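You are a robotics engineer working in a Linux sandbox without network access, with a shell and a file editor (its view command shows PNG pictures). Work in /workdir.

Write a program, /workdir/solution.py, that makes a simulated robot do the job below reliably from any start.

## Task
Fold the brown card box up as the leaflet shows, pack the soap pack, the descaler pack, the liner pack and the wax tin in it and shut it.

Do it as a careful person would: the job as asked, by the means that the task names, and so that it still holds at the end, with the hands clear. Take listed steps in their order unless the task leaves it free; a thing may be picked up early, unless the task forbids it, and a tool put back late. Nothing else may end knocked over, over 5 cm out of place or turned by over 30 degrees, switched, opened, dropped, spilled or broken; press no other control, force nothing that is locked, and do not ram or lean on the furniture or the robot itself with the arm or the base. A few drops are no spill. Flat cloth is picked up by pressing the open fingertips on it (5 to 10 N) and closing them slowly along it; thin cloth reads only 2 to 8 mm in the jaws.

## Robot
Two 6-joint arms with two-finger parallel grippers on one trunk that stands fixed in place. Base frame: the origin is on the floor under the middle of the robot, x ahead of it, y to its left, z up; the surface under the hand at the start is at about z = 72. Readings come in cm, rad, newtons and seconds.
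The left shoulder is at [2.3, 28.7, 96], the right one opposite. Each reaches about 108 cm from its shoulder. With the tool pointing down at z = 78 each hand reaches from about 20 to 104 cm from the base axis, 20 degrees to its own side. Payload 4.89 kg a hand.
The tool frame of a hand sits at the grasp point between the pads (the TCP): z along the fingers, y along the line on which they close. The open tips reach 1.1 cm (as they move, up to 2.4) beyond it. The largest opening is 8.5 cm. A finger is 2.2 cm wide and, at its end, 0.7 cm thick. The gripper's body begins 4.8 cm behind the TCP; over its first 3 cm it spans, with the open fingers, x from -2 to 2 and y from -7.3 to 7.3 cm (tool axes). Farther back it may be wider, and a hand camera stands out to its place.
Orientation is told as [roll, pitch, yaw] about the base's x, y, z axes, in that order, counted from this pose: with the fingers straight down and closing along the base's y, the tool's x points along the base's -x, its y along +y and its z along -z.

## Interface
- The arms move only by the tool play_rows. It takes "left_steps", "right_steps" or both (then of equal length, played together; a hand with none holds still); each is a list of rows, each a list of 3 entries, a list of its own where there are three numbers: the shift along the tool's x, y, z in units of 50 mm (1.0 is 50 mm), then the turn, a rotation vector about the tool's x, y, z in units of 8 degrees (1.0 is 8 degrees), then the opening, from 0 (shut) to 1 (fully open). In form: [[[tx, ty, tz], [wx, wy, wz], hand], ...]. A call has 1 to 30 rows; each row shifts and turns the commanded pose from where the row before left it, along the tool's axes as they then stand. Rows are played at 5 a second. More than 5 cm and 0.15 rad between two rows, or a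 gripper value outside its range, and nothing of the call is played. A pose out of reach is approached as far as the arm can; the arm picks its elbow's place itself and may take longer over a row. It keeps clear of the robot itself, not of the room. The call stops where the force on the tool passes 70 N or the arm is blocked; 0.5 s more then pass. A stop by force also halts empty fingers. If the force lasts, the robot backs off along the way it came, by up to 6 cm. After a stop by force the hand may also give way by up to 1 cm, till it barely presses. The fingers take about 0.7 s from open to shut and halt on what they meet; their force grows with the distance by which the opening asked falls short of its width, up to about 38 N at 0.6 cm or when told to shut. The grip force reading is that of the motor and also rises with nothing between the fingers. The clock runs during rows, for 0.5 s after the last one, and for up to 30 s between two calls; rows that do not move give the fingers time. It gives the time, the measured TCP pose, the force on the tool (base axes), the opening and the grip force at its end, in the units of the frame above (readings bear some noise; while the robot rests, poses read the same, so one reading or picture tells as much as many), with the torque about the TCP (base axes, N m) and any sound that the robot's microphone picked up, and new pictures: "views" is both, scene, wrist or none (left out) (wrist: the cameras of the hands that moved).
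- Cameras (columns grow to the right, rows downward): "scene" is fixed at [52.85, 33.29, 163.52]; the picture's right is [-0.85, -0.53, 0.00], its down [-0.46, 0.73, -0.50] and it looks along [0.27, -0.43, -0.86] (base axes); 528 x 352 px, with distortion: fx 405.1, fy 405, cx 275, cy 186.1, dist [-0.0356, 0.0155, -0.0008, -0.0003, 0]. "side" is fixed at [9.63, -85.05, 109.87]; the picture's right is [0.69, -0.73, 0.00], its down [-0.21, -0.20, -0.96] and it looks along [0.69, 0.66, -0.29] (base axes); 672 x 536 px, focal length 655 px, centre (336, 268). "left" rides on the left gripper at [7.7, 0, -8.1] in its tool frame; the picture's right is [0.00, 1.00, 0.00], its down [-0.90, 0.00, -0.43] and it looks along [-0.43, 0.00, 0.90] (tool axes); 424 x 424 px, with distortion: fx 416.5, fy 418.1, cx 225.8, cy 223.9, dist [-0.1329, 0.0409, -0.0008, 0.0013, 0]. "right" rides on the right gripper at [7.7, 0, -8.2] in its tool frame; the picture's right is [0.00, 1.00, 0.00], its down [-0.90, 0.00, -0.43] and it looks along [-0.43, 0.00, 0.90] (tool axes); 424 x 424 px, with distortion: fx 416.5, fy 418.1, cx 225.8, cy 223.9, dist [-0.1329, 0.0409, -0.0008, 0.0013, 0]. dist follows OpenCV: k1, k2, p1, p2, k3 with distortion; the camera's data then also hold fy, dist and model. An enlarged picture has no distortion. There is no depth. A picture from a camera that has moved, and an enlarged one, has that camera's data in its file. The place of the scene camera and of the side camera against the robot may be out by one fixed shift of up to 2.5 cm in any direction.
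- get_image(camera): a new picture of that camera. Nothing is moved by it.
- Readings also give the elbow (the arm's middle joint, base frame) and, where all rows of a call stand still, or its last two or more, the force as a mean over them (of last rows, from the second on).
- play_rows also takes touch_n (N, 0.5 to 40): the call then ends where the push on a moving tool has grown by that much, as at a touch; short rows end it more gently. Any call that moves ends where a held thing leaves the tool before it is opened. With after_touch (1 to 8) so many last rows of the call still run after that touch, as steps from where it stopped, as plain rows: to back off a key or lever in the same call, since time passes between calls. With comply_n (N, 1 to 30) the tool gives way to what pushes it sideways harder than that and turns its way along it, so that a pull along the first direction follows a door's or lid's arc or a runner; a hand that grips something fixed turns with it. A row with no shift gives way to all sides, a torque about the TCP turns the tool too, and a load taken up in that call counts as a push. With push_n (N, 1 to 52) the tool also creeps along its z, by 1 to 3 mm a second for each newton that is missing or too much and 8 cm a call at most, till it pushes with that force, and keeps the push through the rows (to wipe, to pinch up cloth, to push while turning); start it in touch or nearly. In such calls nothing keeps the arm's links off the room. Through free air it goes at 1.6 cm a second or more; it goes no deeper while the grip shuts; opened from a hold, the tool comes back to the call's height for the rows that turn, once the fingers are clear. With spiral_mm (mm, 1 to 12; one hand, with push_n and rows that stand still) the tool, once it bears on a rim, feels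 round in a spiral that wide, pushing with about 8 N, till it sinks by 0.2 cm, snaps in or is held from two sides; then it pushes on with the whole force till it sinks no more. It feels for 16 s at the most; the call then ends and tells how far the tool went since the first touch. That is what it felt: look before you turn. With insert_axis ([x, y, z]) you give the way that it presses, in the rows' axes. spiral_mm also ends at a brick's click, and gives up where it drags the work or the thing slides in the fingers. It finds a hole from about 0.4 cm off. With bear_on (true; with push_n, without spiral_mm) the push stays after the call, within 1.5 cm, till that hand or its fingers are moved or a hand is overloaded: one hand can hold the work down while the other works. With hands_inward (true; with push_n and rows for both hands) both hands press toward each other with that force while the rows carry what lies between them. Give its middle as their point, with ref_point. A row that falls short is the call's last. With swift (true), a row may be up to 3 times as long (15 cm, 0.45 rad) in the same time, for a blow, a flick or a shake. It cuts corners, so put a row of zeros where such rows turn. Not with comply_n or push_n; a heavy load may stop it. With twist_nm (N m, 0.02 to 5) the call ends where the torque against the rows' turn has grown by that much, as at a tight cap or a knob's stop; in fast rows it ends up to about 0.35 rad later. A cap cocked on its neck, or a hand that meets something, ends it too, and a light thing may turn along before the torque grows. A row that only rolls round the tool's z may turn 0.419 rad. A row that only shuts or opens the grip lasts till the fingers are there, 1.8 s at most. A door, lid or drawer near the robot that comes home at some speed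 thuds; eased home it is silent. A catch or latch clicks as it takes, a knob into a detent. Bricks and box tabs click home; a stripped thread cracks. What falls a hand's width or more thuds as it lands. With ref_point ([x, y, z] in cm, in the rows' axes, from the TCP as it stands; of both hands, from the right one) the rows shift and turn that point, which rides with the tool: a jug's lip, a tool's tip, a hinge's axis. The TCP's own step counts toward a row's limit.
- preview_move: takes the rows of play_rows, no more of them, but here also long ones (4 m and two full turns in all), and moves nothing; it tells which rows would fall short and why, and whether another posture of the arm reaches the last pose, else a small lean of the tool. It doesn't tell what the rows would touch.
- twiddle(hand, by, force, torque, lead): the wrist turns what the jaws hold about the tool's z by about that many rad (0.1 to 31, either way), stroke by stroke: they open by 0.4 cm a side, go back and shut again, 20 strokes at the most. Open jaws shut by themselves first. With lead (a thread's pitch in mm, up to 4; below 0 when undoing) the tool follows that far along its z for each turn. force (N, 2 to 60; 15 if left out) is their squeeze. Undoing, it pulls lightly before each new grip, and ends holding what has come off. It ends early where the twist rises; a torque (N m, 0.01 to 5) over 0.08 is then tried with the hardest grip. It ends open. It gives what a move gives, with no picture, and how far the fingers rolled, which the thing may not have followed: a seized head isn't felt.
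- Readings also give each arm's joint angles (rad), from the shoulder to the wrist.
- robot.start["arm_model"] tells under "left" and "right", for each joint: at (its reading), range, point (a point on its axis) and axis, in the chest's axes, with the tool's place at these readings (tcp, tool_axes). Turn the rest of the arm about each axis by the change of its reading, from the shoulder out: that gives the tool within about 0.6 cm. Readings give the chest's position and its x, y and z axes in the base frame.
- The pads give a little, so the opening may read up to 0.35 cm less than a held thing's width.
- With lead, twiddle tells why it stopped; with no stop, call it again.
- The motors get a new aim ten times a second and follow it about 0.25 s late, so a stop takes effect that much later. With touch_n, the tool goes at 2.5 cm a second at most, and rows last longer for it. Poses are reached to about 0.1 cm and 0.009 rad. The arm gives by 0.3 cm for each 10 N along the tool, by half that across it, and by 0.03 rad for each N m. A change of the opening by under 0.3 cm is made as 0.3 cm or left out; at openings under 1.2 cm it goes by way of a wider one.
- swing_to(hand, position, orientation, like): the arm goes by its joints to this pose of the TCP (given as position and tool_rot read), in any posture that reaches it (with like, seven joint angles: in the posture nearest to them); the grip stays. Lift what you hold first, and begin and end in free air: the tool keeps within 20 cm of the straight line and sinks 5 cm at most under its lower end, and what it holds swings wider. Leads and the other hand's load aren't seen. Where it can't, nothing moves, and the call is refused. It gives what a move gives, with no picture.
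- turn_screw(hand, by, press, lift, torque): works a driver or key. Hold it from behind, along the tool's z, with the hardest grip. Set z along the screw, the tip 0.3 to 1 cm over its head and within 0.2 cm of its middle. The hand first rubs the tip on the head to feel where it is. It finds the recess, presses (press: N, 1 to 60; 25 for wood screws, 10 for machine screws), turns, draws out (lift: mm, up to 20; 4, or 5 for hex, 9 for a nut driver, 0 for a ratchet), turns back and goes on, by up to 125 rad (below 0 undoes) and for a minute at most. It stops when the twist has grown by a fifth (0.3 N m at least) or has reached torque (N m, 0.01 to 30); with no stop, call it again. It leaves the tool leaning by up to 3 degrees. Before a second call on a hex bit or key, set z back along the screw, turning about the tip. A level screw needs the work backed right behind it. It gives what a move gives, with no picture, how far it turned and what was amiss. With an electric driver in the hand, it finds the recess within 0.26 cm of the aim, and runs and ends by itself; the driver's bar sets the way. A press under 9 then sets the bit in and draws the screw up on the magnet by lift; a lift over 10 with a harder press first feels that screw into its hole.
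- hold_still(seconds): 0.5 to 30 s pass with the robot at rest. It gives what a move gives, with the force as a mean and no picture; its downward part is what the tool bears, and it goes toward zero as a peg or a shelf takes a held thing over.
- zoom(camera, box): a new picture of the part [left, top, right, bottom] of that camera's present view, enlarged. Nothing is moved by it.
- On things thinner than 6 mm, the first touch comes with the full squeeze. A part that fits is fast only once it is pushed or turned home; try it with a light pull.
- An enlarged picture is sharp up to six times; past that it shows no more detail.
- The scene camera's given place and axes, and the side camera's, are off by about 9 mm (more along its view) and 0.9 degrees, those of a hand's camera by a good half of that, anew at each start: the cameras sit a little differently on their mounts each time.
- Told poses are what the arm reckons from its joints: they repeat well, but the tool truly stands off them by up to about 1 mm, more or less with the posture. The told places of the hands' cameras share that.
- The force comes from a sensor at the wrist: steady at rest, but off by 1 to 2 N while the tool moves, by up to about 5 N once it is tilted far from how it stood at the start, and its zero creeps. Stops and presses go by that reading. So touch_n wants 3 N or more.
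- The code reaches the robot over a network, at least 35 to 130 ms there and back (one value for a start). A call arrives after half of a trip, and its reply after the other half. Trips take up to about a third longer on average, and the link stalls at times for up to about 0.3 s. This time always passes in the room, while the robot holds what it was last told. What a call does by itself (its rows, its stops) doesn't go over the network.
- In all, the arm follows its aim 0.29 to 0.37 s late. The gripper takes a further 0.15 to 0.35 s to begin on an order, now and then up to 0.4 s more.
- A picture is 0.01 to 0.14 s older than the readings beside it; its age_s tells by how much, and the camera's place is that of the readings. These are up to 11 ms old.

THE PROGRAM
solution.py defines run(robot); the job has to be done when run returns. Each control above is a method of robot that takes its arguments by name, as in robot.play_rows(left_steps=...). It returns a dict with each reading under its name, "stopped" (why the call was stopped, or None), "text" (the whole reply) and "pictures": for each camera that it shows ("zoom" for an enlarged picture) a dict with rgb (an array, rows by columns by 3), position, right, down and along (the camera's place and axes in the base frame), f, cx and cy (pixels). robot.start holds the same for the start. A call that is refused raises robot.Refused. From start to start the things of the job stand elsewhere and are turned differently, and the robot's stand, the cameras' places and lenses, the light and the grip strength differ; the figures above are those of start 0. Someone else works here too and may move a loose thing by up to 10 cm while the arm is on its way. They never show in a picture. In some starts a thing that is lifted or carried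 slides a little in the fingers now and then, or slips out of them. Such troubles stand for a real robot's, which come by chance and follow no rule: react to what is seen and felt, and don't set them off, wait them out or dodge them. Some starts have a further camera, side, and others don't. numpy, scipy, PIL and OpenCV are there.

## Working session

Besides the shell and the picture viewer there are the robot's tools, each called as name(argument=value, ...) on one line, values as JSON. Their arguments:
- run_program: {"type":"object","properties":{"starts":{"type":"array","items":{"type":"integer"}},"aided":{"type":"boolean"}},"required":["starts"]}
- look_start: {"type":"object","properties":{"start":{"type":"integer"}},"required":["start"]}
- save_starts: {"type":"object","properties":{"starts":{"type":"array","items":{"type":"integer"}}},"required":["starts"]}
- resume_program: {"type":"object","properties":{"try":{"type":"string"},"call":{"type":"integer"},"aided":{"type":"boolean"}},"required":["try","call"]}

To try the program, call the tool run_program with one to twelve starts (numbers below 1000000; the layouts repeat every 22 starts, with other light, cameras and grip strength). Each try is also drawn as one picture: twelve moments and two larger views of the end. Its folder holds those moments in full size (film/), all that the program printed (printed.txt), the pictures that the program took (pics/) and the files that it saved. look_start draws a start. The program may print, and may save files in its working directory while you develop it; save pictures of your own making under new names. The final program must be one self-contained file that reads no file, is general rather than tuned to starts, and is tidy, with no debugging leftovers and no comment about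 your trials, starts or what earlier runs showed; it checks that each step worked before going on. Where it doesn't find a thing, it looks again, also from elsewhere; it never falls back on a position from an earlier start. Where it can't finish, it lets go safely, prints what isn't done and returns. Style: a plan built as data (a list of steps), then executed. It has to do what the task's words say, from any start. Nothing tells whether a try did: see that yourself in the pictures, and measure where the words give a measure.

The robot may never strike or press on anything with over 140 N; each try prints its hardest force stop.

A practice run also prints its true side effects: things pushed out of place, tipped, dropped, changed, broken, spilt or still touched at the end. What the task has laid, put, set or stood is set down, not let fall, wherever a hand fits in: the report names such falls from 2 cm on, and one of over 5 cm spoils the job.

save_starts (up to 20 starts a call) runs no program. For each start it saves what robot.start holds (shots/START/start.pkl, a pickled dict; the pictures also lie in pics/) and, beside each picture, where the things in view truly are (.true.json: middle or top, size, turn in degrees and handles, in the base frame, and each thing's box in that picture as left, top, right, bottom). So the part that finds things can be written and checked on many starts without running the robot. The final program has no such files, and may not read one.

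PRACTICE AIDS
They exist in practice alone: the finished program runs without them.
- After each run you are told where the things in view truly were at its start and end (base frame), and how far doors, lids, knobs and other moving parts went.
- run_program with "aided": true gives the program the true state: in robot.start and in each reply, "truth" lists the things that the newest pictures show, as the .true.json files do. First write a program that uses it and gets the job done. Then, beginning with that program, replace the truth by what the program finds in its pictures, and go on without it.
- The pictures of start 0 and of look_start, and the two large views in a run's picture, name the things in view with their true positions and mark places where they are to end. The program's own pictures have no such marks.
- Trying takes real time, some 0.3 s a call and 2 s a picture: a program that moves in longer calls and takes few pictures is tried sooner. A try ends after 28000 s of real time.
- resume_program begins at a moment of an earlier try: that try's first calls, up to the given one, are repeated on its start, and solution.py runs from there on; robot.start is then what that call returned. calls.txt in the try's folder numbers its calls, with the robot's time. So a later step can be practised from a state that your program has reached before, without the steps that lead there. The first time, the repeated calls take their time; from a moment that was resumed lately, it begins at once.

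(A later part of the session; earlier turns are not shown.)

```bash
cd /workdir && cat src/e_layout.py src/f_work.py
```

```text
# ---------------------------------------------------------------- where to work

WORK_YAW = 180.0   # the front wall toward the left hand and the lid toward the right one
MIDDLE = (0, 7, 0)
WING = 20.2        # where along the lid its wings are folded
WIDE = 2.2         # how much wider than a thing the fingers come down round it
LOW = 1.6          # the height at which things are carried over bare table
BLANK = np.array([(u, v, 0) for u in np.linspace(-13.5, 13.5, 10) for v in np.linspace(-19, 33, 18)
                  if abs(u) < 8.5 or -14.5 < v < 29])
FINGER_ROOM = np.concatenate([BLANK * (1.06, 1.02, 1), [(u, v, 0) for u in (-16.5, 16.5) for v in (-5, -2, 1, 19, 22)],
                              [(u, v, 0) for u in (-3, 0, 3) for v in (-24, -21.5, 36, 39)]])
WATCH = {"left": ((0, -12, 37), tool_axes(FRONT)), "right": ((0, 27, 37), tool_axes(BACK))}
EXTREMES = {   # the fingertips' places and the axes that ask the most of each arm's reach, or of room for its wrist
    "left": [((-12.6, -8, 2), tool_axes(FRONT)), ((-4, WING, 6), tool_axes(LEFT, FRONT, 34)), WATCH["left"],
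             ((8.2, -7.6, 5), tool_axes(FRONT, (1, -0.6), 30)), ((0, -13, 3), tool_axes(RIGHT, FRONT, 35)),
             ((0, -6, 6), tool_axes(RIGHT, FRONT, 54))],
    "right": [((-14.5, -3, 6), tool_axes(BACK)), ((-4, -7.3, 6), tool_axes(BACK, LEFT, 20)),
              ((14.5, WING, 0), tool_axes(BACK)), ((0, 35, 1.4), tool_axes(FRONT, BACK, 48))]}

Lift = namedtuple("Lift", "side pusher camera holder axes")
Slide = namedtuple("Slide", "hand camera path")
Grip = namedtuple("Grip", "hand axes width offset", defaults=((0, 0, 0),))


def other(hand):
    return HANDS[1 - HANDS.index(hand)]


def cloud(parts):
    """Points all over those parts that stand up from the table."""
    points = [part[0] - UP * 100 for part in parts[:1]]
    for part in parts:
        if part[:, 2].max() > TABLE + 1:
            for a, b in itertools.combinations(part[1::2], 2):
                points += list(np.linspace(a, b, 2 + int(np.linalg.norm(b - a) / 0.8)))
    return np.array(points)


def in_the_way(places, points, room=2.0):
    return [item for item, place in places.items() if item.distance(place, points).min() < room]


def handle_pose(frame, side, camera, gap=0.0, height=1.5):
    return frame.tip((side * SIDE, 0, height), tool_axes(camera))._replace(gap=gap)


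def grip_pose(place, grip, slack, lift=0.0):
    """The pose that holds an item at this place, with the fingers `slack` wider than the item."""
    point = grip.offset + UP * (lift + 0.7 + 0.8 * abs(grip.axes[2, 0]))
    return frame_of(place).tip(point, grip.axes, grip.width)._replace(gap=min(grip.width + slack, OPEN))


class Layout:
    """Chooses places, ways and holds that the arms reach and that keep clear of the room's things."""

    def __init__(self, reach, room):
        self.reach, self.room = reach, room

    def intrusion(self, hand, pose, wanted):
        """How far the arm comes nearer than `wanted` to the room's things; infinite if it does low down."""
        middles, radii = self.reach[hand].balls(pose)
        into = np.maximum(radii + wanted - self.room.clearance(middles - UP * radii[:, None]), 0)
        return np.inf if (into[middles[:, 2] - radii < TABLE + 3] > wanted / 2).any() else into.sum()

    def spare_reach(self, frame):
        """The least reach to spare in all the work on a box that lies here."""
        return min(self.reach[hand].margin(frame.tip(*extreme) for extreme in EXTREMES[hand]) for hand in HANDS)

    def work_place(self, now, places):
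        """A clear place near the robot where both hands reach all of the box."""
        options = []
        for x, y in itertools.product(self.room.edge + np.arange(15.7, 46, 1.5), range(-40, 10, 2)):
            frame = Frame(x, y, WORK_YAW)
            free = self.room.clearance(frame.to_world(BLANK))
            if free.min() > 1.5 and (spare := self.spare_reach(frame)) > 2:
                cost = 3 * np.sum(np.maximum(5 - free, 0) ** 2) + 30 * max(3.5 - spare, 0) + 20 * x
                cost += 8 * sum(self.intrusion(hand, frame.tip(*pose), 3) for hand in HANDS for pose in EXTREMES[hand])
                cost += 12 * len(in_the_way(places, frame.to_world(FINGER_ROOM)))
                options.append((cost + np.linalg.norm(frame.origin - now.origin), frame))
        require(options, "there is no free place where both hands reach the box")
        return min(options, key=lambda option: option[0])[1]

    def lift(self, frame, side):
        """How both hands can raise this side where the box lies, or None."""
        spot, options = frame.to_world((side * 15, 0, 0)), []
        if spot[0] < self.room.edge + 0.5 or self.room.clearance([spot])[0] < 2:
            return None
        for pusher, camera in itertools.product(HANDS, (FRONT, BACK)):
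            holder = other(pusher)
            pushes = [frame.tip((side * u, 0, z), tool_axes(camera)) for u, z in ((15, 0), (15, 10), (7.5, 4))]
            spare = self.reach[pusher].margin(pushes)
            if spare < 1:
                continue
            pushing = [self.reach[pusher].balls(pose) for pose in pushes]
            for bearing, tilt, roll in itertools.product(range(-90, 91, 30), (22, 30, 38), (-90, 90)):
                lean = yawed(bearing) @ (-side, 0, 0)
                axes = tool_axes(yawed(roll) @ lean, lean, tilt)
                holds = [frame.tip((-side * 4, 0, z), axes) for z in (0, 10)]
                apart = min(room_between(self.reach[holder].balls(holds[0]), balls) for balls in pushing)
                least = min(spare, self.reach[holder].margin(holds), 1 + apart)
                leftward = (holds[0].p - 24 * holds[0].R[:, 2] - pushes[2].p)[1] * (1 if holder == "left" else -1)
                if least > 1.5 and leftward > -3:
                    merit = min(least, 4) + min(leftward, 15) / 5 - tilt / 20 + (pusher == "right")
                    options.append((merit, Lift(side, pusher, camera, holder, axes)))
        return max(options, key=lambda option: option[0], default=(0, None))[1]

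    def paths(self, start, goal, places):
        """Ways that shift the box, turn it about its middle and shift it on; the best first."""
        a, b = (frame.to_world(MIDDLE)[:2] for frame in (start, goal))
        change, options = wrap(goal.yaw - start.yaw), []
        turns = [change, change - 360 * np.sign(change)] if abs(change) > 150 else [change]
        around = [(a + b) / 2 + offset for offset in itertools.product(range(-12, 13, 4), repeat=2)]
        for pivot, angle in itertools.product([a, b] + around, turns):
            knots, path = np.array([(*a, 0), (*pivot, 0), (*pivot, angle), (*b, angle)]), []
            for p, q in zip(knots, knots[1:]):
                count = 1 + int(max(np.linalg.norm((q - p)[:2]) / 2, abs(q - p)[2] / 4))
                for x, y, turned in np.linspace(p, q, count + 1)[1:]:
                    path.append(Frame(*(vec(x, y, 0) - yawed(start.yaw + turned) @ MIDDLE)[:2], start.yaw + turned))
            swept = np.concatenate([frame.to_world(BLANK) for frame in path])
            lying = self.room.clearance(start.to_world(BLANK)).min()
            if pivot[0] > self.room.edge + 10 and self.room.clearance(swept).min() > min(2.0, lying - 0.5):
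                length = np.linalg.norm(pivot - a) + np.linalg.norm(pivot - b)
                options.append((25 * len(in_the_way(places, swept)) + length, path))
        return [path for _, path in sorted(options, key=lambda option: option[0])]

    def slide(self, start, goal, places, sides):
        """A side out of `sides`, and how a hand can slide the box by it to the goal; or None."""
        for path in self.paths(start, goal, places):
            for side, hand, camera in itertools.product(sides, HANDS[::-1], (FRONT, BACK)):
                ends = [handle_pose(frame, side, camera, height=10) for frame in (start, goal)]
                if self.reach[hand].margin(ends + [handle_pose(frame, side, camera) for frame in path]) > 1.5:
                    return side, Slide(hand, camera, path)
        return None

    def drag(self, start, places):
        """A nearby place with a free way to it, where a side can be raised."""
        options = []
        for length, bearing in itertools.product((6, 10, 14, 18), range(90, 271, 15)):
            path = [Frame(*start.origin[:2] + k * vec(cos(bearing), sin(bearing)), start.yaw)
                    for k in range(2, length + 1, 2)]
            swept = np.concatenate([frame.to_world(BLANK) for frame in path])
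            if self.room.clearance(swept).min() > 1 and path[-1].to_world(MIDDLE)[0] > self.room.edge + 10:
                cost = 20 * len(in_the_way(places, swept)) + length + abs(bearing - 180) / 30
                options.append((cost, path[-2], path[-1]))
        for _, almost, goal in sorted(options, key=lambda option: option[0]):
            if any(self.lift(almost, side) and self.lift(goal, side) for side in NAMED):
                return goal
        raise Trouble("the box cannot be brought within reach of both hands")

    def awkwardness(self, hand, pose, obstacles):
        """What speaks against this pose of a hand: infinite if it is out of reach or hits something."""
        spare = self.reach[hand].margin([pose, raised(pose, 9)])
        if spare < 1:
            return np.inf
        middles, radii = self.reach[hand].balls(pose)
        free = np.min(cdist(middles, obstacles).min(axis=1) - radii)
        if free < 0 or (middles[:, 2] - radii)[radii > 2].min() < TABLE + 0.8:
            return np.inf
        return max(4 - spare, 0) + 4 * max(1 - free, 0) + 3 * self.intrusion(hand, pose, 1)

    def grips(self, item, place, obstacles):
        """The ways to take an item, each with its cost; the best first."""
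        options = []
        for hand, bearing, tilt in itertools.product(HANDS, range(0, 360, 30 if item.round else 90), (0, 20, 32, 42)):
            way, lengthwise = (cos(bearing), sin(bearing)), not item.round and bearing % 180 == 90
            grip = Grip(hand, tool_axes(way, way, tilt), item.size[0 if lengthwise else 1])
            pose = grip_pose(place, grip, WIDE)
            roll = abs(self.reach[hand].posture(pose.p, pose.R)[2])
            cost = self.awkwardness(hand, pose, obstacles) + tilt / 6 + 4 * lengthwise + roll / 90 + (hand == "right")
            if cost < np.inf:
                options.append((cost, grip))
        return sorted(options, key=lambda option: option[0])

    def spare_spot(self, place, grip, keep_off, obstacles):
        """A free place to set an item down with this grip, best where an upright hand can take it again."""
        spots, origin = table_grid(2.0).reshape(-1, 3), frame_of(place).origin
        spots = spots[(spots[:, 0] > self.room.edge + 6) & (self.room.clearance(spots) > 6)]
        spots = spots[cdist(spots[:, :2], keep_off[:, :2]).min(axis=1) > 6.2]
        options = []
        for spot in spots:
            upright = max(reach.margin([Pose(spot + UP * 12, DOWN)]) for reach in self.reach.values())
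            crowded = max(12 - self.room.clearance(np.linspace(origin, spot, 8)[2:]).min(), 0)
            options.append((min(max(4 - upright, 0) * 4, 25) + np.linalg.norm(spot - origin) / 6 + 2 * crowded, spot))
        for _, spot in sorted(options, key=lambda option: option[0]):
            for offset in (0, 45, -45):
                bearing = heading(self.reach[grip.hand].shoulder - spot) + offset
                goal = place_at(spot, bearing - heading(grip.axes[:, 0]))
                if self.awkwardness(grip.hand, grip_pose(goal, grip, WIDE), obstacles) < 4:
                    return goal
        return None

    def headroom(self, item, place, grip, obstacles, wanted):
        """How high an item has to be carried at this place, for it and the hand to clear everything."""
        pose = grip_pose(place, grip, 0)
        middles, radii = self.reach[grip.hand].balls(pose)
        over = cdist(middles[:, :2], obstacles[:, :2]) < radii[:, None] + 0.6
        lifts = (obstacles[:, 2] - (middles[:, 2] - radii)[:, None])[over]
        tops = obstacles[item.distance(place, obstacles) < 1.0, 2] - TABLE
        height = np.max(np.concatenate([lifts, tops]) + 0.7, initial=LOW)
        bottoms = middles + UP * (height - radii[:, None])
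        grazing = (self.room.clearance(bottoms) < radii) & (bottoms[:, 2] < TABLE + 22)
        return 12.0 if grazing.any() or self.room.clearance([frame_of(place).origin])[0] < wanted else height

    def route(self, item, grip, start, goal, obstacles):
        """The places through which to carry an item: as low as what lies between allows, and but briefly high."""
        reach, (a, b) = self.reach[grip.hand], (frame_of(place).origin[:2] for place in (start, goal))
        first, last = (np.degrees(reach.split(*grip_pose(place, grip, 0)[:2])[3]) for place in (start, goal))
        wanted = min(5.5, *self.room.clearance([frame_of(place).origin for place in (start, goal)])) - 0.5
        best, least = None, np.inf
        for offset in sorted(itertools.product(range(-18, 19, 6), repeat=2), key=np.linalg.norm):
            via = (a + b) / 2 + offset
            legs = [np.linspace(p, q, 2 + int(np.linalg.norm(q - p) / 1.5)) for p, q in ((a, via), (via, b))]
            spots = np.concatenate([legs[0], legs[1][1:]])
            yaws = start["yaw"] + np.linspace(0, last - first, len(spots))
            places = [place_at(spot, yaw) for spot, yaw in zip(spots, yaws)]
            if len(spots) > least or via[0] < min(self.room.edge + 6, a[0], b[0]):
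                continue
            if best and reach.margin(grip_pose(place, grip, 0) for place in places) < 1:
                continue
            heights = ndimage.maximum_filter1d([self.headroom(item, p, grip, obstacles, wanted) for p in places], 3)
            cost = np.sum(1 + 1.5 * (heights > LOW + 0.5) + 6 * (heights > 4.5) + 6 * (heights > 7))
            if cost < least:
                knots = {0, len(legs[0]) - 1, len(spots) - 1}
                knots |= {k + side for k in np.flatnonzero(abs(np.diff(heights)) > 0.05) for side in (0, 1)}
                best, least = [{**places[k], "z": heights[k]} for k in sorted(knots)], cost
        return best


# ---------------------------------------------------------------- looking, holding and carrying

SCAN = ((50, 22, 32, -12), (60, 0, 32, -12), (60, 0, -5, -56), (50, 22, -5, -56))   # x, tilt and each hand's y
PARK = {"left": Pose(vec(42, 40, TABLE + 40), DOWN), "right": Pose(vec(42, -52, TABLE + 40), DOWN)}
PLACE = dict(x=1.5, y=1.5, yaw=4)
MAIN_CREASES = [name for name in PANELS if not name.endswith(("base", "top", "tab", "ear"))]
STIFFNESS = 21.0   # the push for each cm by which a hand is told to go into a thing
SQUEEZE = 0.3
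CLOSE_UP, FAR_OFF = (24, 14, 8, 6), (8, 5, 4)   # how many pixels from its expected place an item's outline is sought


def near(a, b, length, angle=180):
    return np.linalg.norm((a.origin - b.origin)[:2]) < length and abs(wrap(a.yaw - b.yaw)) <= angle


class Work:
    """What is known of the things, and the ways to look at them, hold them and carry them."""

    def __init__(self, robot):
        self.arms, self.eyes = Arms(robot), Eyes()
        self.box = dict.fromkeys(PANELS, 0.0)
        self.places, self.packed = {}, []
        self.layout = self.home = self.load = None
        self.asides = itertools.cycle((0, 6, 3))

    @property
    def frame(self):
        return frame_of(self.box)

    @property
    def at_home(self):
        return self.home is not None and near(self.frame, self.home, 3, 10) and self.layout.spare_reach(self.frame) > 0.3

    @property
    def loose(self):
        return {item: place for item, place in self.places.items() if item not in self.packed and not self.inside(item)}

    def inside(self, item):
        """Whether the item lies within the box's walls and under their rim."""
        u, v, z = self.frame.to_local(item.parts(self.places[item])[0]).T
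        return self.box["front wall"] > 80 and max(abs(u).max(), abs(v - 0.3).max()) < 8.4 and z.max() < WALL

    def beside(self, item):
        return [other.parts(place)[0] for other, place in self.places.items() if other != item]

    def obstacles(self, item):
        return cloud(box_parts(self.box) + self.beside(item))

    def look(self, *hands):
        arms = self.arms
        return [View(hand, arms.call("get_image", camera=hand)["pictures"][hand], arms.pose(hand), arms.balls(other(hand)))
                for hand in hands]

    def scan(self):
        """Pictures of the whole table, each time from slightly other places."""
        views, aside = [], next(self.asides)
        for x, tilt, *ys in SCAN:
            axes = tool_axes((-1, 0), (1, 0), tilt)
            self.arms.travel({hand: Pose(vec(x, y + aside, TABLE + 48), axes, OPEN) for hand, y in zip(HANDS, ys)})
            views += self.look(*HANDS)
        return views

    def circle(self, hand):
        """Pictures of the box from three sides; they tell how the hand's camera sits on its mount."""
        middle, views = self.frame.to_world(MIDDLE), []
        for offset in (-100, 0, 100):
            way = yawed(heading(self.arms.reach[hand].shoulder - middle) + offset)[:, 0]
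            pose = self.arms.nearest(hand, Pose(middle + 12 * way + 40 * UP, tool_axes(way), OPEN))
            self.arms.travel({hand: pose, other(hand): PARK[other(hand)]})
            views += self.look(hand)
        return views

    def lookout(self, hand, clear_of=None):
        """A pose from which the hand sees the box, out of the way of the other hand at `clear_of`."""
        outward = vec(0, 1 if hand == "left" else -1, 0)
        pose = Pose(self.frame.to_world(MIDDLE) + (-14, 0, 45) + 14 * outward, DOWN, OPEN)
        if self.at_home:
            pose = self.frame.tip(*WATCH[hand], OPEN)
        for length in range(0, 30, 4):
            leaning = turn(np.cross(UP, outward), length) @ pose.R   # a degree a centimetre keeps the box in view
            tried = self.arms.nearest(hand, Pose(pose.p + length * outward, leaning, OPEN))
            if not clear_of or min(room_between(self.arms.reach[hand].balls(tried), self.arms.reach[other(hand)].balls(q))
                                   for q in (clear_of, self.arms.above(other(hand), clear_of))) > 4:
                break
        return tried

    def track(self, views, expected, calibrate=()):
        """Follow the box's place in these pictures, and the creases that are `expected` to have come
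        to new angles. Tells whether the box was seen."""
        state = {**self.box, **expected}
        for search in (False, True):
            if search:
                state = self.eyes.search_box(state, views)
            state, _ = self.eyes.fit(box_parts, state, PLACE, views, brownness, (16, 8))
            for name in expected:
                state[name] = self.eyes.search_angle(state, name, range(-60, 121, 12), views)
            bent = {name: 6 for name in PANELS if name in expected or abs(state[name]) > 3}
            state, share = self.eyes.fit(box_parts, state, {**PLACE, **bent}, views, brownness, (10, 6, 4), calibrate)
            if share > 0.5:
                self.box.update({name: state[name] for name in (*PLACE, *expected)})
                return True
        return False

    def watch(self, expected=(), **poses):
        """Take the hands off the box and look at it; if it isn't there, look over the whole table."""
        self.arms.travel({hand: poses.get(hand) or self.lookout(hand) for hand in HANDS})
        views, expected = self.look(*HANDS), dict(expected)
        require(self.track(views, expected) or self.track(views := self.scan(), expected), "the box is not seen")
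        return views

    def review(self):
        """Look anew at the box's creases and at all the loose things."""
        self.watch({name: self.box[name] for name in MAIN_CREASES})
        unpacked = [item for item in ITEMS if item not in self.packed]
        views = self.scan() if unpacked else []
        for item in unpacked:
            self.places[item] = self.eyes.find_item(item, views, self.beside(item)) or self.places[item]

    def confirm(self, hand):
        """Make sure that the box still lies where it was last seen."""
        state, share = self.eyes.fit(box_parts, self.box, PLACE, self.look(hand), brownness, (12, 6))
        require(share > 0.4 and near(frame_of(state), self.frame, 1.2, 4), "the box is not seen at its place")

    def hold(self, hand, point, axes, force, lookout=None):
        """Press a shut hand down on this point of the box, while the other hand looks on."""
        touch = self.frame.tip(point + UP * (1.1 * abs(axes[2, 0]) + 0.65 * abs(axes[2, 1])), axes)
        self.arms.travel({hand: raised(touch, 1.2), other(hand): lookout or self.lookout(other(hand), touch)})
        self.confirm(other(hand))
        depth = 0.85 * force / STIFFNESS
        for _ in range(4):
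            self.arms.go(hand, raised(touch, -depth), STILL, step=0.4)
            lack = force - self.arms.force(hand)[2]
            if abs(lack) < 4:
                return
            depth += lack / STIFFNESS
        raise Trouble("the hand does not come to bear on the box")

    def locate(self, item, hand):
        """Find an item again: from above where it was, else all over the table."""
        origin, beside = frame_of(self.places[item]).origin, self.beside(item)
        way = unit((self.arms.reach[hand].shoulder - origin) * (1, 1, 0))
        pose = self.arms.nearest(hand, Pose(origin + 11 * way + 32 * UP, tool_axes(way), OPEN))
        self.arms.travel({hand: pose, other(hand): PARK[other(hand)]})
        place = self.eyes.find_item(item, self.look(hand), beside) or self.eyes.find_item(item, self.scan(), beside)
        require(place, f"the {item.name} is not seen")
        self.places[item] = place

    def holding(self):
        grip = self.load[1]
        return self.arms.gap(grip.hand) > grip.width - SQUEEZE + 0.11

    def take(self, item, choose):
        """Grip an item as `choose` tells for its place, after a look from close above.
        Tells whether there was such a grip."""
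        unmoved = False
        for _ in range(4):
            place, grip = self.places[item], choose()
            if not grip:
                return False
            hand = grip.hand
            self.arms.travel({hand: grip_pose(place, grip, WIDE, 4), other(hand): PARK[other(hand)]})
            seen, share = self.eyes.fit_item(item, place, self.look(hand), self.beside(item), CLOSE_UP)
            if share > 0.5 and near(frame_of(seen), frame_of(place), 1.5, 15):
                break
            if unmoved and share > 0.1:   # the hand's shadow blurs the outline, but it was just seen here from above
                seen = place
                break
            self.locate(item, hand)
            unmoved = near(frame_of(self.places[item]), frame_of(place), 0.7)
        else:
            raise Trouble(f"the {item.name} does not lie where it was seen")
        self.places[item] = seen
        touched = self.arms.go(hand, *(grip_pose(seen, grip, WIDE, z) for z in (3, 0)), touch_n=6, step=0.5)
        require(not touched, f"the fingers met something beside the {item.name}")
        self.load = item, grip
        self.arms.go(hand, Pose(gap=grip.width + 0.6, rows=4), Pose(gap=grip.width - SQUEEZE, rows=6))
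        require(self.holding(), f"the fingers have missed the {item.name}")
        return True

    def carry(self, grip, places):
        self.arms.go(grip.hand, *(grip_pose(place, grip, -SQUEEZE) for place in places), STILL, carrying=True, step=3.2)
        self.arms.settle(grip.hand)

    def put(self, goal, boxed=False):
        """Carry the held item low to the goal and set it down. Before it goes over the box's wall,
        see that the box is still there and how the item sits in the fingers."""
        item, grip = self.load
        route = self.layout.route(item, grip, self.places[item], goal, self.obstacles(item))
        if boxed:
            outside = [k for k, place in enumerate(route) if place["z"] < 4 and not near(frame_of(place), self.frame, SIDE)]
            pause, watcher = max(outside, default=0), other(grip.hand)
            self.carry(grip, route[:pause + 1])
            route = route[pause:]
            self.arms.travel({watcher: self.lookout(watcher, self.arms.aim[grip.hand])})
            self.confirm(watcher)
            self.arms.travel({watcher: PARK[watcher]})
            seen, share = self.eyes.fit_item(item, route[0], self.look(grip.hand), self.beside(item), CLOSE_UP)
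            require(self.holding(), f"the {item.name} is not in the fingers")
            if share > 0.6:
                grip = grip._replace(offset=-frame_of(route[0]).to_local(frame_of(seen).origin))
        self.carry(grip, route + [{**goal, "z": min(route[-1]["z"], 3.4)}])
        self.arms.go(grip.hand, grip_pose(goal, grip, -SQUEEZE, -0.4), touch_n=4, step=0.4, carrying=True)
        borne = self.arms.pose(grip.hand).p[2] - grip_pose(goal, grip, 0).p[2] > 1.2
        self.places[item] = {**goal, "z": goal["z"] + 2 * borne}
        self.let_go()

    def let_go(self):
        """Open the fingers a little on the item that was set down, and rise from it."""
        (_, grip), self.load = self.load, None
        aim = self.arms.aim[grip.hand]._replace(gap=grip.width + 0.6)
        self.arms.go(grip.hand, aim._replace(rows=6), raised(aim, 3)._replace(rows=3), raised(aim, 7))

    def withdraw(self):
        """After trouble: set down what is carried, open what pinches, and draw both hands back."""
        arms = self.arms
        if self.load:
            hand = self.load[1].hand
            aim = arms.aim[hand]
            if self.holding():
                arms.go(hand, raised(aim, TABLE + 0.3 + tip_reach(aim.gap) - aim.p[2]), touch_n=4, step=0.4)
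            return self.let_go()
        for hand in HANDS:
            aim, now = arms.aim[hand], arms.pose(hand)
            if now.p[2] < TABLE + 18:
                gap = min(now.gap + 4, OPEN) if 0.15 < now.gap < 4.5 else aim.gap
                eased = now._replace(R=aim.R, gap=gap, rows=6)
                arms.go(hand, eased, Pose(eased.p - 7 * aim.R[:, 2]), step=1.5)
```

```bash
cd /workdir && cat src/g_steps.py; cat b.py; cat x_drop.py
```

```text
# ---------------------------------------------------------------- steps: getting ready

def survey(work):
    views = work.scan()
    work.eyes.learn_table(views[2:6])
    work.box = work.eyes.search_box(work.box, views)
    work.box, share = work.eyes.fit(box_parts, work.box, PLACE, views, brownness, calibrate=HANDS)
    require(share > 0.4, "the box is not seen")
    work.box, share = work.eyes.fit(box_parts, work.box, PLACE, views + work.circle("right"), brownness, calibrate=HANDS)
    require(share > 0.5, "the box is not seen")
    for item in ITEMS:
        place = work.eyes.find_item(item, views, work.beside(item))
        require(place, f"the {item.name} is not seen")
        work.places[item] = place
    own = box_parts(work.box) + [item.parts(place)[0] for item, place in work.places.items()]
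    work.layout = Layout(work.arms.reach, Room(work.eyes, views, own))
    work.home = work.layout.work_place(work.frame, work.places)


def grips_on(work, item):
    return [grip for _, grip in work.layout.grips(item, work.places[item], work.obstacles(item))]


def packing_grip(work, item):
    """The best upright grip across the item's width, or None."""
    return next((g for g in grips_on(work, item) if g.axes[2, 2] < -0.999 and g.width == item.size[1]), None)


def set_aside(work, item, keep_off):
    """Move an item to a free place away from the points `keep_off`, if a hand can."""
    def spot(grip):
        obstacles = work.obstacles(item)
        return work.layout.spare_spot(work.places[item], grip, np.concatenate([keep_off, obstacles]), obstacles)

    if work.take(item, lambda: next((grip for grip in grips_on(work, item)[:4] if spot(grip)), None)):
        grip = work.load[1]
        work.put(spot(grip) or work.places[item])
        work.locate(item, grip.hand)


def clear_way(work, frames, room=2.0):
    """Move the items that lie where the box will pass, or where the fingers will work on it."""
    keep_off = np.concatenate([frame.to_world(BLANK) for frame in frames]
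                              + [frame.to_world(FINGER_ROOM) for frame in (frames[0], frames[-1])])
    for item in in_the_way(work.loose, keep_off, room):
        set_aside(work, item, keep_off)


def drag_nearer(work):
    """Draw the flat box by a fingertip to where both hands can raise a side."""
    goal = work.layout.drag(work.frame, work.loose)
    shift = goal.origin - work.frame.origin
    clear_way(work, [Frame(*(work.frame.origin + k * shift)[:2], goal.yaw) for k in np.linspace(0, 1, 6)] + [work.home])
    middle = work.frame.to_world(MIDDLE)
    hand = min(HANDS, key=lambda h: np.linalg.norm(work.arms.reach[h].shoulder - middle))
    way = work.frame.axes.T @ (work.arms.reach[hand].shoulder - middle)
    work.hold(hand, vec(*MIDDLE) + UP * CARD, tool_axes(way, way, 20), 12)
    work.arms.go(hand, Pose(work.arms.aim[hand].p + shift), STILL, step=0.6)
    work.watch()


def make_handle(work, lift):
    """Raise a side where the box lies, so that a hand can take the box by it."""
    name, way = NAMED[lift.side] + " side", (lift.side, 0)
    finger = edge_finger(work.frame, way, 0, lift.camera)
    lookout = work.arms.above(lift.pusher, finger(14.5, 1))
    work.hold(lift.holder, (-4 * lift.side, 0, CARD), lift.axes, 42, lookout)
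    raise_edge(work, lift.pusher, finger, way, SIDE, 5.1, work.box[name])
    work.arms.go(lift.pusher, finger(13, 1), finger(11.3, 2), *arc(finger, SIDE, 4, 90, 110), STILL, step=0.6)
    work.arms.go(lift.pusher, finger(12, 4), finger(13, 10), step=1.5)
    work.watch({name: 57})
    require(work.box[name] > 40, f"the {name} has not come up")


def slide_home(work, side, slide):
    """Pinch a raised side and slide the box by it. A side that leans out shoves the box as it is let go."""
    arms, hand, name = work.arms, slide.hand, NAMED[side] + " side"
    leaning = work.box[name] < 72
    gap, height, shove = (8, 1.8, 1.3) if leaning else (4, 3.0, 0)
    ready = handle_pose(work.frame, side, slide.camera, gap, 7)
    arms.travel({hand: ready, other(hand): work.lookout(other(hand), ready)})
    work.confirm(other(hand))
    arms.go(other(hand), PARK[other(hand)], step=4.0)
    touched = arms.go(hand, handle_pose(work.frame, side, slide.camera, gap, height), touch_n=6, step=0.5)
    require(not touched, "the fingers met something at the side")
    arms.go(hand, *(Pose(gap=narrower, rows=2) for narrower in range(gap - 2, -1, -2)), Pose(rows=5))
    require(0.1 < arms.gap(hand) < 0.8, "the side is not in the fingers")
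    path = slide.path[:-1] + [Frame(*work.home.to_world((side * shove, 0, 0))[:2], work.home.yaw)]
    arms.go(hand, *(handle_pose(frame, side, slide.camera, 0, height) for frame in path), STILL, carrying=True)
    arms.go(hand, Pose(gap=gap - 1, rows=6), raised(arms.aim[hand], 7)._replace(gap=gap - 1))
    work.box.update(x=work.home.origin[0], y=work.home.origin[1], yaw=work.home.yaw)
    work.watch({name: work.box[name]})


def fetch_box(work):
    """Bring the box to the work place, unless it is there."""
    for _ in range(6):
        if work.at_home:
            return clear_way(work, [work.frame], 0.8)
        handles = [side for side, name in NAMED.items() if work.box[name + " side"] > 40]
        lifts = {side: lift for side in NAMED if not handles and (lift := work.layout.lift(work.frame, side))}
        plan = work.layout.slide(work.frame, work.home, work.loose, handles or lifts)
        if not plan:
            drag_nearer(work)
            continue
        side, slide = plan
        clear_way(work, [work.frame] + slide.path)
        if handles:
            slide_home(work, side, slide)
        else:
            make_handle(work, lifts[side])
    raise Trouble("the box does not come to the work place")


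def size_up(work):
    """Bring the left hand's camera into agreement with the right one's."""
    require(work.track(work.watch() + work.circle("left"), {}, calibrate=["left"]), "the box is not seen")


# ---------------------------------------------------------------- steps: folding

def edge_finger(frame, way, across, camera):
    """Poses (distance out, height) of a shut, upright hand with a pad's back toward a panel that points along `way`."""
    way, axes = vec(*way, 0), tool_axes(camera)
    offset = (0, -0.65 * np.sign(axes[:, 1] @ way), 0)
    return lambda out, z, rows=1: frame.tip(abs(way[[1, 0, 2]]) * across + way * out + UP * z, axes, 0, offset, rows)


def arc(finger, crease, radius, first, last, rise=0.15):
    angles = np.linspace(first, last, 1 + int(np.ceil((last - first) / 10)))
    return [finger(crease + radius * cos(a), rise + radius * sin(a)) for a in angles]


def raise_edge(work, hand, finger, way, crease, length, angle):
    """Press a fingertip against a panel's edge, carry the edge up along its arc, and get behind the panel."""
    arms, holder, edge = work.arms, other(hand), crease + length
    out, held = work.frame.axes @ vec(*way, 0), arms.aim[holder]
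    arms.travel({hand: finger(edge + 0.7, 1)})
    if angle > 45:
        return
    depth, brace = 0.8, 0.4
    if angle < 12:
        # The tip must stay on the table to catch the edge, and go slowly not to jam there.
        # A push from the shoulder's side digs it in; one from the far side lifts it.
        far = out @ unit((arms.aim[hand].p - arms.reach[hand].shoulder) * (1, 1, 0))
        arms.go(hand, finger(edge + 0.7, -0.13, 5))
        arms.go(hand, finger(edge - 0.1, -0.13), step=0.12)
        for _ in range(4):
            arms.move({hand: [finger(edge - 0.1 - depth, -0.28 - 0.14 * far), STILL],
                       holder: [Pose(held.p + brace * out)]}, step=0.12)
            lack = 21 - arms.force(hand) @ out
            require(lack < 10, "the finger does not catch the panel's edge")
            if -7 < lack < 2.5:
                break
            depth, brace = depth + lack / 36, brace + lack / 50
    way_up = [finger(crease + (length - 0.1) * cos(a) - depth * (cos(a) + sin(a) / 4),
                     length * sin(a) - 0.8 * (sin(a) - cos(a) / 4) * min(1, a / 15))
              for a in range(5, 66, 5) if a > angle - 8]
    arms.move({hand: way_up, holder: [Pose()] * (len(way_up) - 5) + [held]}, step=0.6)
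    arms.go(hand, finger(crease + 0.6 * length, length + 0.4), finger(edge + 0.8, length - 1), finger(edge + 0.8, 1), step=1.2)


def raise_side(work, side):
    """Card springs back, so the side is bent over far inward."""
    name, finger = NAMED[side] + " side", edge_finger(work.frame, (side, 0), -3, BACK)
    work.hold("left", (-4 * side, -3, CARD), tool_axes(FRONT, FRONT, 32), 42)
    raise_edge(work, "right", finger, (side, 0), SIDE, 5.1, work.box[name])
    work.arms.go("right", finger(13, 1), finger(11.3, 2), *arc(finger, SIDE, 4, 90, 140),
                 finger(4.7, 2), finger(4.6, 1.1), STILL, step=0.6)
    work.arms.go("right", finger(5.5, 3), finger(10, 5.5), finger(12, 12), step=1.5)
    work.watch({name: 83, NAMED[side] + " back ear": -35, NAMED[side] + " front ear": -35})
    require(work.box[name] > 72, f"the {name} does not stand")


def turn_ears(work, end, first, last):
    """Sweep a finger round each corner at this end, from the angle `first` to `last`."""
    holder, hand, way = ("left", "right", BACK) if end == "back" else ("right", "left", FRONT)
    away = (0, -way[1])
    work.hold(holder, (0, -3 if end == "back" else 11, CARD), tool_axes(away, away, 25), 22)
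    for side in NAMED:
        def finger(angle, z=2.2):
            return work.frame.tip((side * (SIDE - 4.2 * sin(angle)), way[1] * (8.02 + 4.2 * cos(angle)), z), tool_axes(way))

        work.arms.travel({hand: finger(first)})
        work.arms.go(hand, *map(finger, np.linspace(first, last, 15)), STILL, step=1.2)
        work.arms.go(hand, *map(finger, np.linspace(last - 15, 45, 5)), finger(45, 12), step=2)
    names = [f"{name} {end} ear" for name in NAMED.values()]
    work.watch(dict.fromkeys(names, 75 if last < 150 else 93))
    require(all(work.box[name] > 50 for name in names), f"the {end} ears have not turned in")


def crease_inner_wall(work):
    """Fold the inner wall back onto the front wall, so that it stays bent."""
    arms, finger = work.arms, edge_finger(work.frame, FRONT, 0, RIGHT)
    work.hold("right", (0, 5, CARD), tool_axes(BACK, BACK, 25), 42)
    raise_edge(work, "left", finger, FRONT, 13.7, 4.9, work.box["inner wall"])
    arms.go("left", finger(18, 1), finger(16.4, 1.9), finger(13.85, 3.2), *arc(finger, 13.5, 3.25, 90, 160, 0.5), STILL, step=0.6)
    arms.go("left", finger(10.5, 3), finger(12.5, 6.5), finger(16.5, 9), step=1.5)
    work.watch({"inner wall": 79})
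    require(work.box["inner wall"] > 60, "the inner wall has not come up")


def roll_front_wall(work):
    """Scoop the front wall up with one finger and curl the inner wall over the ears with the other;
    then the other hand presses the wall's top till the tabs click into their slots."""
    arms, frame = work.arms, work.frame

    def jaws(v, z, tilt, gap=OPEN, rows=1):
        return frame.tip((0, v, z), tool_axes(RIGHT, FRONT, tilt), gap, (0, gap / 2, 0), rows)

    def curled(angle):
        half, low = 45 + angle / 2, 3 - angle / 90
        span = vec(0.15 + 0.65 * sin(half) + 3 * cos(angle) + 0.15 * sin(angle),
                   5.05 - low + 0.65 * cos(half) - 3 * sin(angle) + 0.15 * cos(angle))
        return jaws(-8.8, low, heading(span), np.linalg.norm(span), 2)

    def clamp(u, z, tilt, gap, rows=1):
        return frame.tip((u, -8.1, z), tool_axes(RIGHT, RIGHT, tilt))._replace(gap=gap, rows=rows)

    def thumb(z, v=-7.3):
        return frame.tip((-4, v, z + 0.22), tool_axes(BACK, LEFT, 20))

    work.hold("right", (0, 5, CARD), tool_axes(BACK, BACK, 25), 42)
    arms.travel({"left": jaws(-16.3, 1.2, 35)})
    scoop = [jaws(-SIDE - WALL * cos(a), 0.3 + 4.4 * sin(a) - a / 50, 35 + a / 4) for a in (10, 20, 35)]
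    held = arms.pose("right").p
    arms.go("left", jaws(-15, 0.4, 35), jaws(-13.4, 0.4, 35), *scoop, jaws(-10.3, 2.6, 48), STILL, step=0.4)
    frame = Frame(*(frame.origin + arms.pose("right").p - held)[:2], frame.yaw)   # the scoop may have shoved the box
    arms.go("left", *(jaws(-8.6, 3.2, 54, gap) for gap in np.arange(OPEN, 4.4, -0.5)), STILL, step=0.4)
    for first in (0, 30, 60):
        arms.go("left", *(curled(first + angle) for angle in (7.5, 15, 22.5, 30)), STILL)
    arms.go("left", jaws(-8.7, 2, 0, 0.95, 6)._replace(gap=0), STILL)
    require(0.6 < arms.gap("left") < 1.4, "the inner wall is not folded against the front wall")
    arms.go("left", clamp(0, 2.2, 0, 1.4, 5), clamp(3, 1.2, 20, 1.4), step=0.6)
    arms.go("right", raised(arms.aim["right"], 10), thumb(9, 2), thumb(8), thumb(6.4), STILL)
    arms.settle("right")
    arms.move({"right": [thumb(4.9), STILL], "left": [Pose(gap=0.9)]}, step=0.3)
    for z in np.arange(4.5, 1.5, -0.35):
        if arms.clicks < TABS and np.linalg.norm(arms.force("right")) < 54:
            arms.go("right", thumb(z), STILL)
    for gap in (1.5, 0) * 4:
        if arms.clicks < TABS:
            arms.go("left", Pose(gap=gap, rows=6))
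    arms.go("right", thumb(9), thumb(12, 5))
    arms.go("left", clamp(3, 1.8, 20, 7, 8), clamp(3, 12, 20, 7))
    require(arms.clicks >= TABS, "the tabs have not clicked into their slots")
    work.box.update({"wall top": 84, "inner wall": 95, "left front ear": 90, "right front ear": 90})
    work.watch({"front wall": 90, "left side": 89, "right side": 89})
    require(work.box["front wall"] > 80, "the front wall does not stand")


def fold_wing(work, side):
    """Fold the wing right over onto the lid and keep it there a moment, so that it stays upright."""
    arms, name, finger = work.arms, NAMED[side] + " wing", edge_finger(work.frame, (side, 0), WING, BACK)
    work.hold("left", (-4 * side, WING, CARD), tool_axes((-side, 0), FRONT, 34), 42)
    raise_edge(work, "right", finger, (side, 0), 8.05, 4.1, work.box[name])
    arms.go("right", finger(11.7, 1), finger(10.5, 1.6), finger(8.4, 2.75), *arc(finger, 8.05, 2.75, 100, 165, 0.4), step=0.6)
    arms.go("right", finger(5.3, -0.4), Pose(rows=20), step=0.3)
    arms.go("right", finger(5.3, 2), finger(7, 5.5), finger(9, 12), step=1.5)
    work.watch({name: 100})
    require(work.box[name] > 85, f"the {name} does not stand")


def fold_flap(work):
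    """Bend the flap no farther than upright: it is to spring against the front wall and so keep the lid shut."""
    finger = edge_finger(work.frame, BACK, 0, RIGHT)
    work.hold("left", (0, 17, CARD), tool_axes(FRONT, FRONT, 25), 42)
    raise_edge(work, "right", finger, BACK, 29.1, 4, work.box["flap"])
    work.arms.go("right", finger(32.7, 1), finger(31.5, 1.6), finger(29.45, 2.7), STILL, step=0.6)
    work.arms.go("right", finger(33.1, 2.7), finger(34, 12), step=1.5)
    work.watch({"flap": 47})
    require(work.box["flap"] > 35, "the flap has not come up")


# ---------------------------------------------------------------- steps: packing and shutting

def pack(work, item):
    """Take an item with an upright hand and set it on its spot in the box."""
    spot = work.frame.to_world((*item.spot, 0))
    astray = np.linalg.norm((frame_of(work.places[item]).origin - spot)[:2]) > 1
    if not work.inside(item) or (astray and packing_grip(work, item)):
        if not packing_grip(work, item):
            set_aside(work, item, work.frame.to_world(FINGER_ROOM))
        require(work.take(item, lambda: packing_grip(work, item)), f"no hand reaches the {item.name}")
        grip = work.load[1]
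        goals = [place_at(spot, work.frame.yaw + item.grip_yaw + half - heading(grip.axes[:, 1]), CARD) for half in (0, 180)]
        rolls = [abs(work.arms.reach[grip.hand].posture(*grip_pose(goal, grip, 0)[:2])[2]) for goal in goals]
        work.put(goals[np.argmin(rolls)], boxed=True)
        seen, share = work.eyes.fit_item(item, work.places[item], work.watch(), work.beside(item), FAR_OFF)
        require(share > 0.3, f"the {item.name} is not seen on its spot")
        work.places[item] = seen
        require(work.inside(item), f"the {item.name} does not lie in the box")
    work.packed.append(item)


def lid_point(wall, lid, along, outward=0.0):
    """A point on the lid's middle line, for these angles of the back wall and of the lid."""
    slope = wall + lid
    return vec(0, SIDE + WALL * cos(wall) + along * cos(slope) + outward * sin(slope),
               CARD / 2 + WALL * sin(wall) + along * sin(slope) - outward * cos(slope))


def hold_corner(work):
    work.hold("left", (8.2, -7.6, 5.1), tool_axes(FRONT, (1, -0.6), 30), 20)


def lift_lid(work):
    """Lift the lid by a wing, so that it stays off the table and a finger gets under it."""
    arms, frame, angle = work.arms, work.frame, np.clip(work.box["right wing"], 90, 100)
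    up = vec(cos(angle), 0, sin(angle))
    axes = turn((0, 1, 0), 90 - angle) @ tool_axes(FRONT, BACK, 30)

    def pinch(wall, gap, back=0.0, rows=1):
        swing = turn((1, 0, 0), wall)
        point = vec(0, SIDE, CARD / 2) + swing @ (vec(8.05, 16.1, 0) + 1.9 * up - back * axes[:, 2])
        return frame.tip(point, swing @ axes)._replace(gap=gap, rows=rows)

    hold_corner(work)
    arms.travel({"right": pinch(0, 4, 6)})
    arms.go("right", pinch(0, 4), pinch(0, 0, rows=8))
    require(0.1 < arms.gap("right") < 0.8, "the wing is not in the fingers")
    arms.go("right", *(pinch(wall, 0) for wall in range(5, 61, 5)), Pose(rows=8), carrying=True)
    arms.go("right", *(pinch(wall, 0) for wall in range(55, 29, -5)), pinch(30, 4, rows=5), pinch(30, 4, 8))
    work.watch({"back wall": 20})
    require(work.box["back wall"] > 9, "the lid has not come up")


def shut_lid(work):
    """One hand pushes the lid over; the other bends the flap in and guides it behind the front wall."""
    arms, frame, axes = work.arms, work.frame, tool_axes(FRONT, BACK, 48)

    def pusher(wall, lid, along=7.0, off=0.0, rows=1):
        outward = vec(0, sin(wall + lid), -cos(wall + lid))
        return frame.tip(lid_point(wall, lid, along, CARD / 2 + 1.1 * abs(axes[:, 0] @ outward) + off), axes, rows=rows)

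    def guide(v, z, rows=1):
        return frame.tip((0, v, z), tool_axes(FRONT), 0, (-1.1, 0, 0), rows)

    def flap_edge(flap, lid=68):
        slope = 90 + lid + flap
        return (lid_point(90, lid, LID) + (0, 4 * cos(slope) + 0.15 * sin(slope), 4 * sin(slope) - 0.15 * cos(slope) - 1))[1:]

    hold_corner(work)
    arms.travel({"right": frame.tip((0, 35, 1.4), axes)})
    arms.go("right", frame.tip((0, 26, 1.4), axes))
    arms.go("right", *(pusher(wall, 0, min(13, 17.8 - 0.12 * wall)) for wall in range(20, 91, 5)),
            *(pusher(90, lid) for lid in (*range(5, 66, 5), 68)), STILL, step=1.5)
    require(np.linalg.norm(arms.force("right")) < 8, "the wings do not enter the box")
    lifted = raised(arms.aim["left"], 2.8)
    arms.go("left", lifted, Pose(lifted.p + frame.axes @ (3, -6, 3)), guide(-13, 12), guide(-11.5, 8), STILL)
    arms.settle("left")
    arms.go("left", *(guide(*flap_edge(flap)) for flap in (*range(50, 101, 5), 103)), STILL, step=0.4)
    arms.go("left", guide(-7.1, 5.6), guide(-7.1, 4.4, 3), STILL, step=0.4)
    arms.go("right", *(pusher(90, lid, rows=4) for lid in (72, 76, 80)), STILL)
    arms.go("left", guide(-7.1, 5.8, 2), guide(-9, 6, 3), guide(-13, 9), step=1)
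    arms.go("right", *(pusher(90, lid, rows=4) for lid in (85, 90, 95)), STILL)
    arms.go("right", pusher(90, 90, off=3), pusher(90, 90, off=12), step=1.5)
    work.box["flap"] = 86
    work.watch({"back wall": 88, "lid": 93}, right=frame.tip((0, 27, 24), tool_axes(BACK, BACK, 28), OPEN))
    require(work.box["back wall"] + work.box["lid"] > 172, "the lid does not stay shut")


def stand_back(work):
    work.arms.travel(PARK)


# ---------------------------------------------------------------- the plan

Step = namedtuple("Step", "title action arguments", defaults=((),))
PLAN = [
    Step("find the box and the four things", survey),
    Step("bring the box to where both hands reach it", fetch_box),
    Step("size the box up with both hands' cameras", size_up),
    *(Step(f"raise the {name} side", raise_side, (side,)) for side, name in NAMED.items()),
    Step("turn the back ears in", turn_ears, ("back", -85, 128)),
    Step("turn the front ears in", turn_ears, ("front", -85, 128)),
    Step("crease the inner wall", crease_inner_wall),
    Step("raise the front wall and lock it over the ears", roll_front_wall),
    Step("square the back ears", turn_ears, ("back", 35, 168)),
    *(Step(f"fold the lid's {name} wing up", fold_wing, (side,)) for side, name in NAMED.items()),
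    Step("fold the lid's flap up", fold_flap),
    *(Step(f"pack the {item.name}", pack, (item,)) for item in ITEMS),
    Step("lift the lid", lift_lid),
    Step("shut the lid", shut_lid),
    Step("take the hands away", stand_back),
]
TRIES = 6


def carry_out(work, step):
    """Try a step; after trouble, let go, look at everything again and try once more."""
    for attempt in range(TRIES):
        try:
            if attempt and work.home:
                work.review()
                fetch_box(work)
            step.action(work, *step.arguments)
            return True
        except Trouble as trouble:
            print(f"{step.title}: {trouble}")
            try:
                work.withdraw()
            except Trouble as further:
                print(f"drawing back: {further}")
    return False


def run(robot):
    work = Work(robot)
    for index, step in enumerate(PLAN):
        if not carry_out(work, step):
            print("Not done:", "; ".join(left.title for left in PLAN[index:]))
            return
    print("The box is folded, packed and shut.")
#!/usr/bin/env python3
"""b.py final | b.py [key=value ...]  (state=runs/NNN_startS/state_K.pkl until=N tries=N film=title,.. extra=file.py hook=name)"""
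import sys, glob, base64
src = ''.join(open(f).read() for f in sorted(glob.glob('/workdir/src/*.py')))
if sys.argv[1:] != ['final']:
    D = dict(a.split('=', 1) for a in sys.argv[1:])
    for k in ('until', 'tries'):
        if k in D: D[k] = int(D[k])
    if 'state' in D: D['state'] = base64.b64encode(open(D['state'], 'rb').read()).decode()
    if 'film' in D: D['film'] = D['film'].split(',')
    src += f'\nDEV = {D!r}\n' + open('/workdir/dev.py').read()
    if 'extra' in D: src += open(D['extra']).read()
open('/workdir/solution.py', 'w').write(src)
compile(src, 'solution.py', 'exec')

_carry0 = Work.carry
DROPPED = set()
def carry(self, grip, places):
    item = self.load[0]
    if item in DROPPED or not DEV['cur'].startswith('pack') or not near(frame_of(places[-1]), self.frame, 6) or len(places) < 2:
        return _carry0(self, grip, places)
    DROPPED.add(item)
    seed = int(abs(self.box['x']) * 1000) + ITEMS.index(item)
    D = [-1.0, 0.6, 1.5, 2.5, 3.5][seed % 5]
    way = []
    for a, b in zip(places, places[1:]):
        way.append(a)
        for k in np.linspace(0, 1, 60):
            p = {n: a[n] + (b[n] - a[n]) * k for n in ('x', 'y', 'z', 'yaw')}
            if abs(self.frame.to_local(frame_of(p).origin)[:2]).max() < SIDE - D: break
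        else: continue
        break
    _carry0(self, grip, way + [p])
    self.arms.go(grip.hand, Pose(gap=grip.width + .8, rows=6), Pose(gap=grip.width - SQUEEZE, rows=6))
    both(f'  [{N[0]}] DROP {item.name[:4]} D={D} from', self.frame.to_local(frame_of(p).origin).round(1), 'gap', self.arms.gap(grip.hand))
    raise Trouble('test drop')
Work.carry = carry
_review = Work.review
def review(self):
    _review(self)
    for i in ITEMS:
        if i in DROPPED and i not in self.packed: both(f'  [{N[0]}] after review', item_err(self, i), 'tilt', T[i.name].get('tilt'), 'z', self.places[i]['z'])
Work.review = review
```

```bash
cd /workdir && ./b.py final && wc solution.py && cp -r src src_051
```

```text
 1562 10030 81780 solution.py
```

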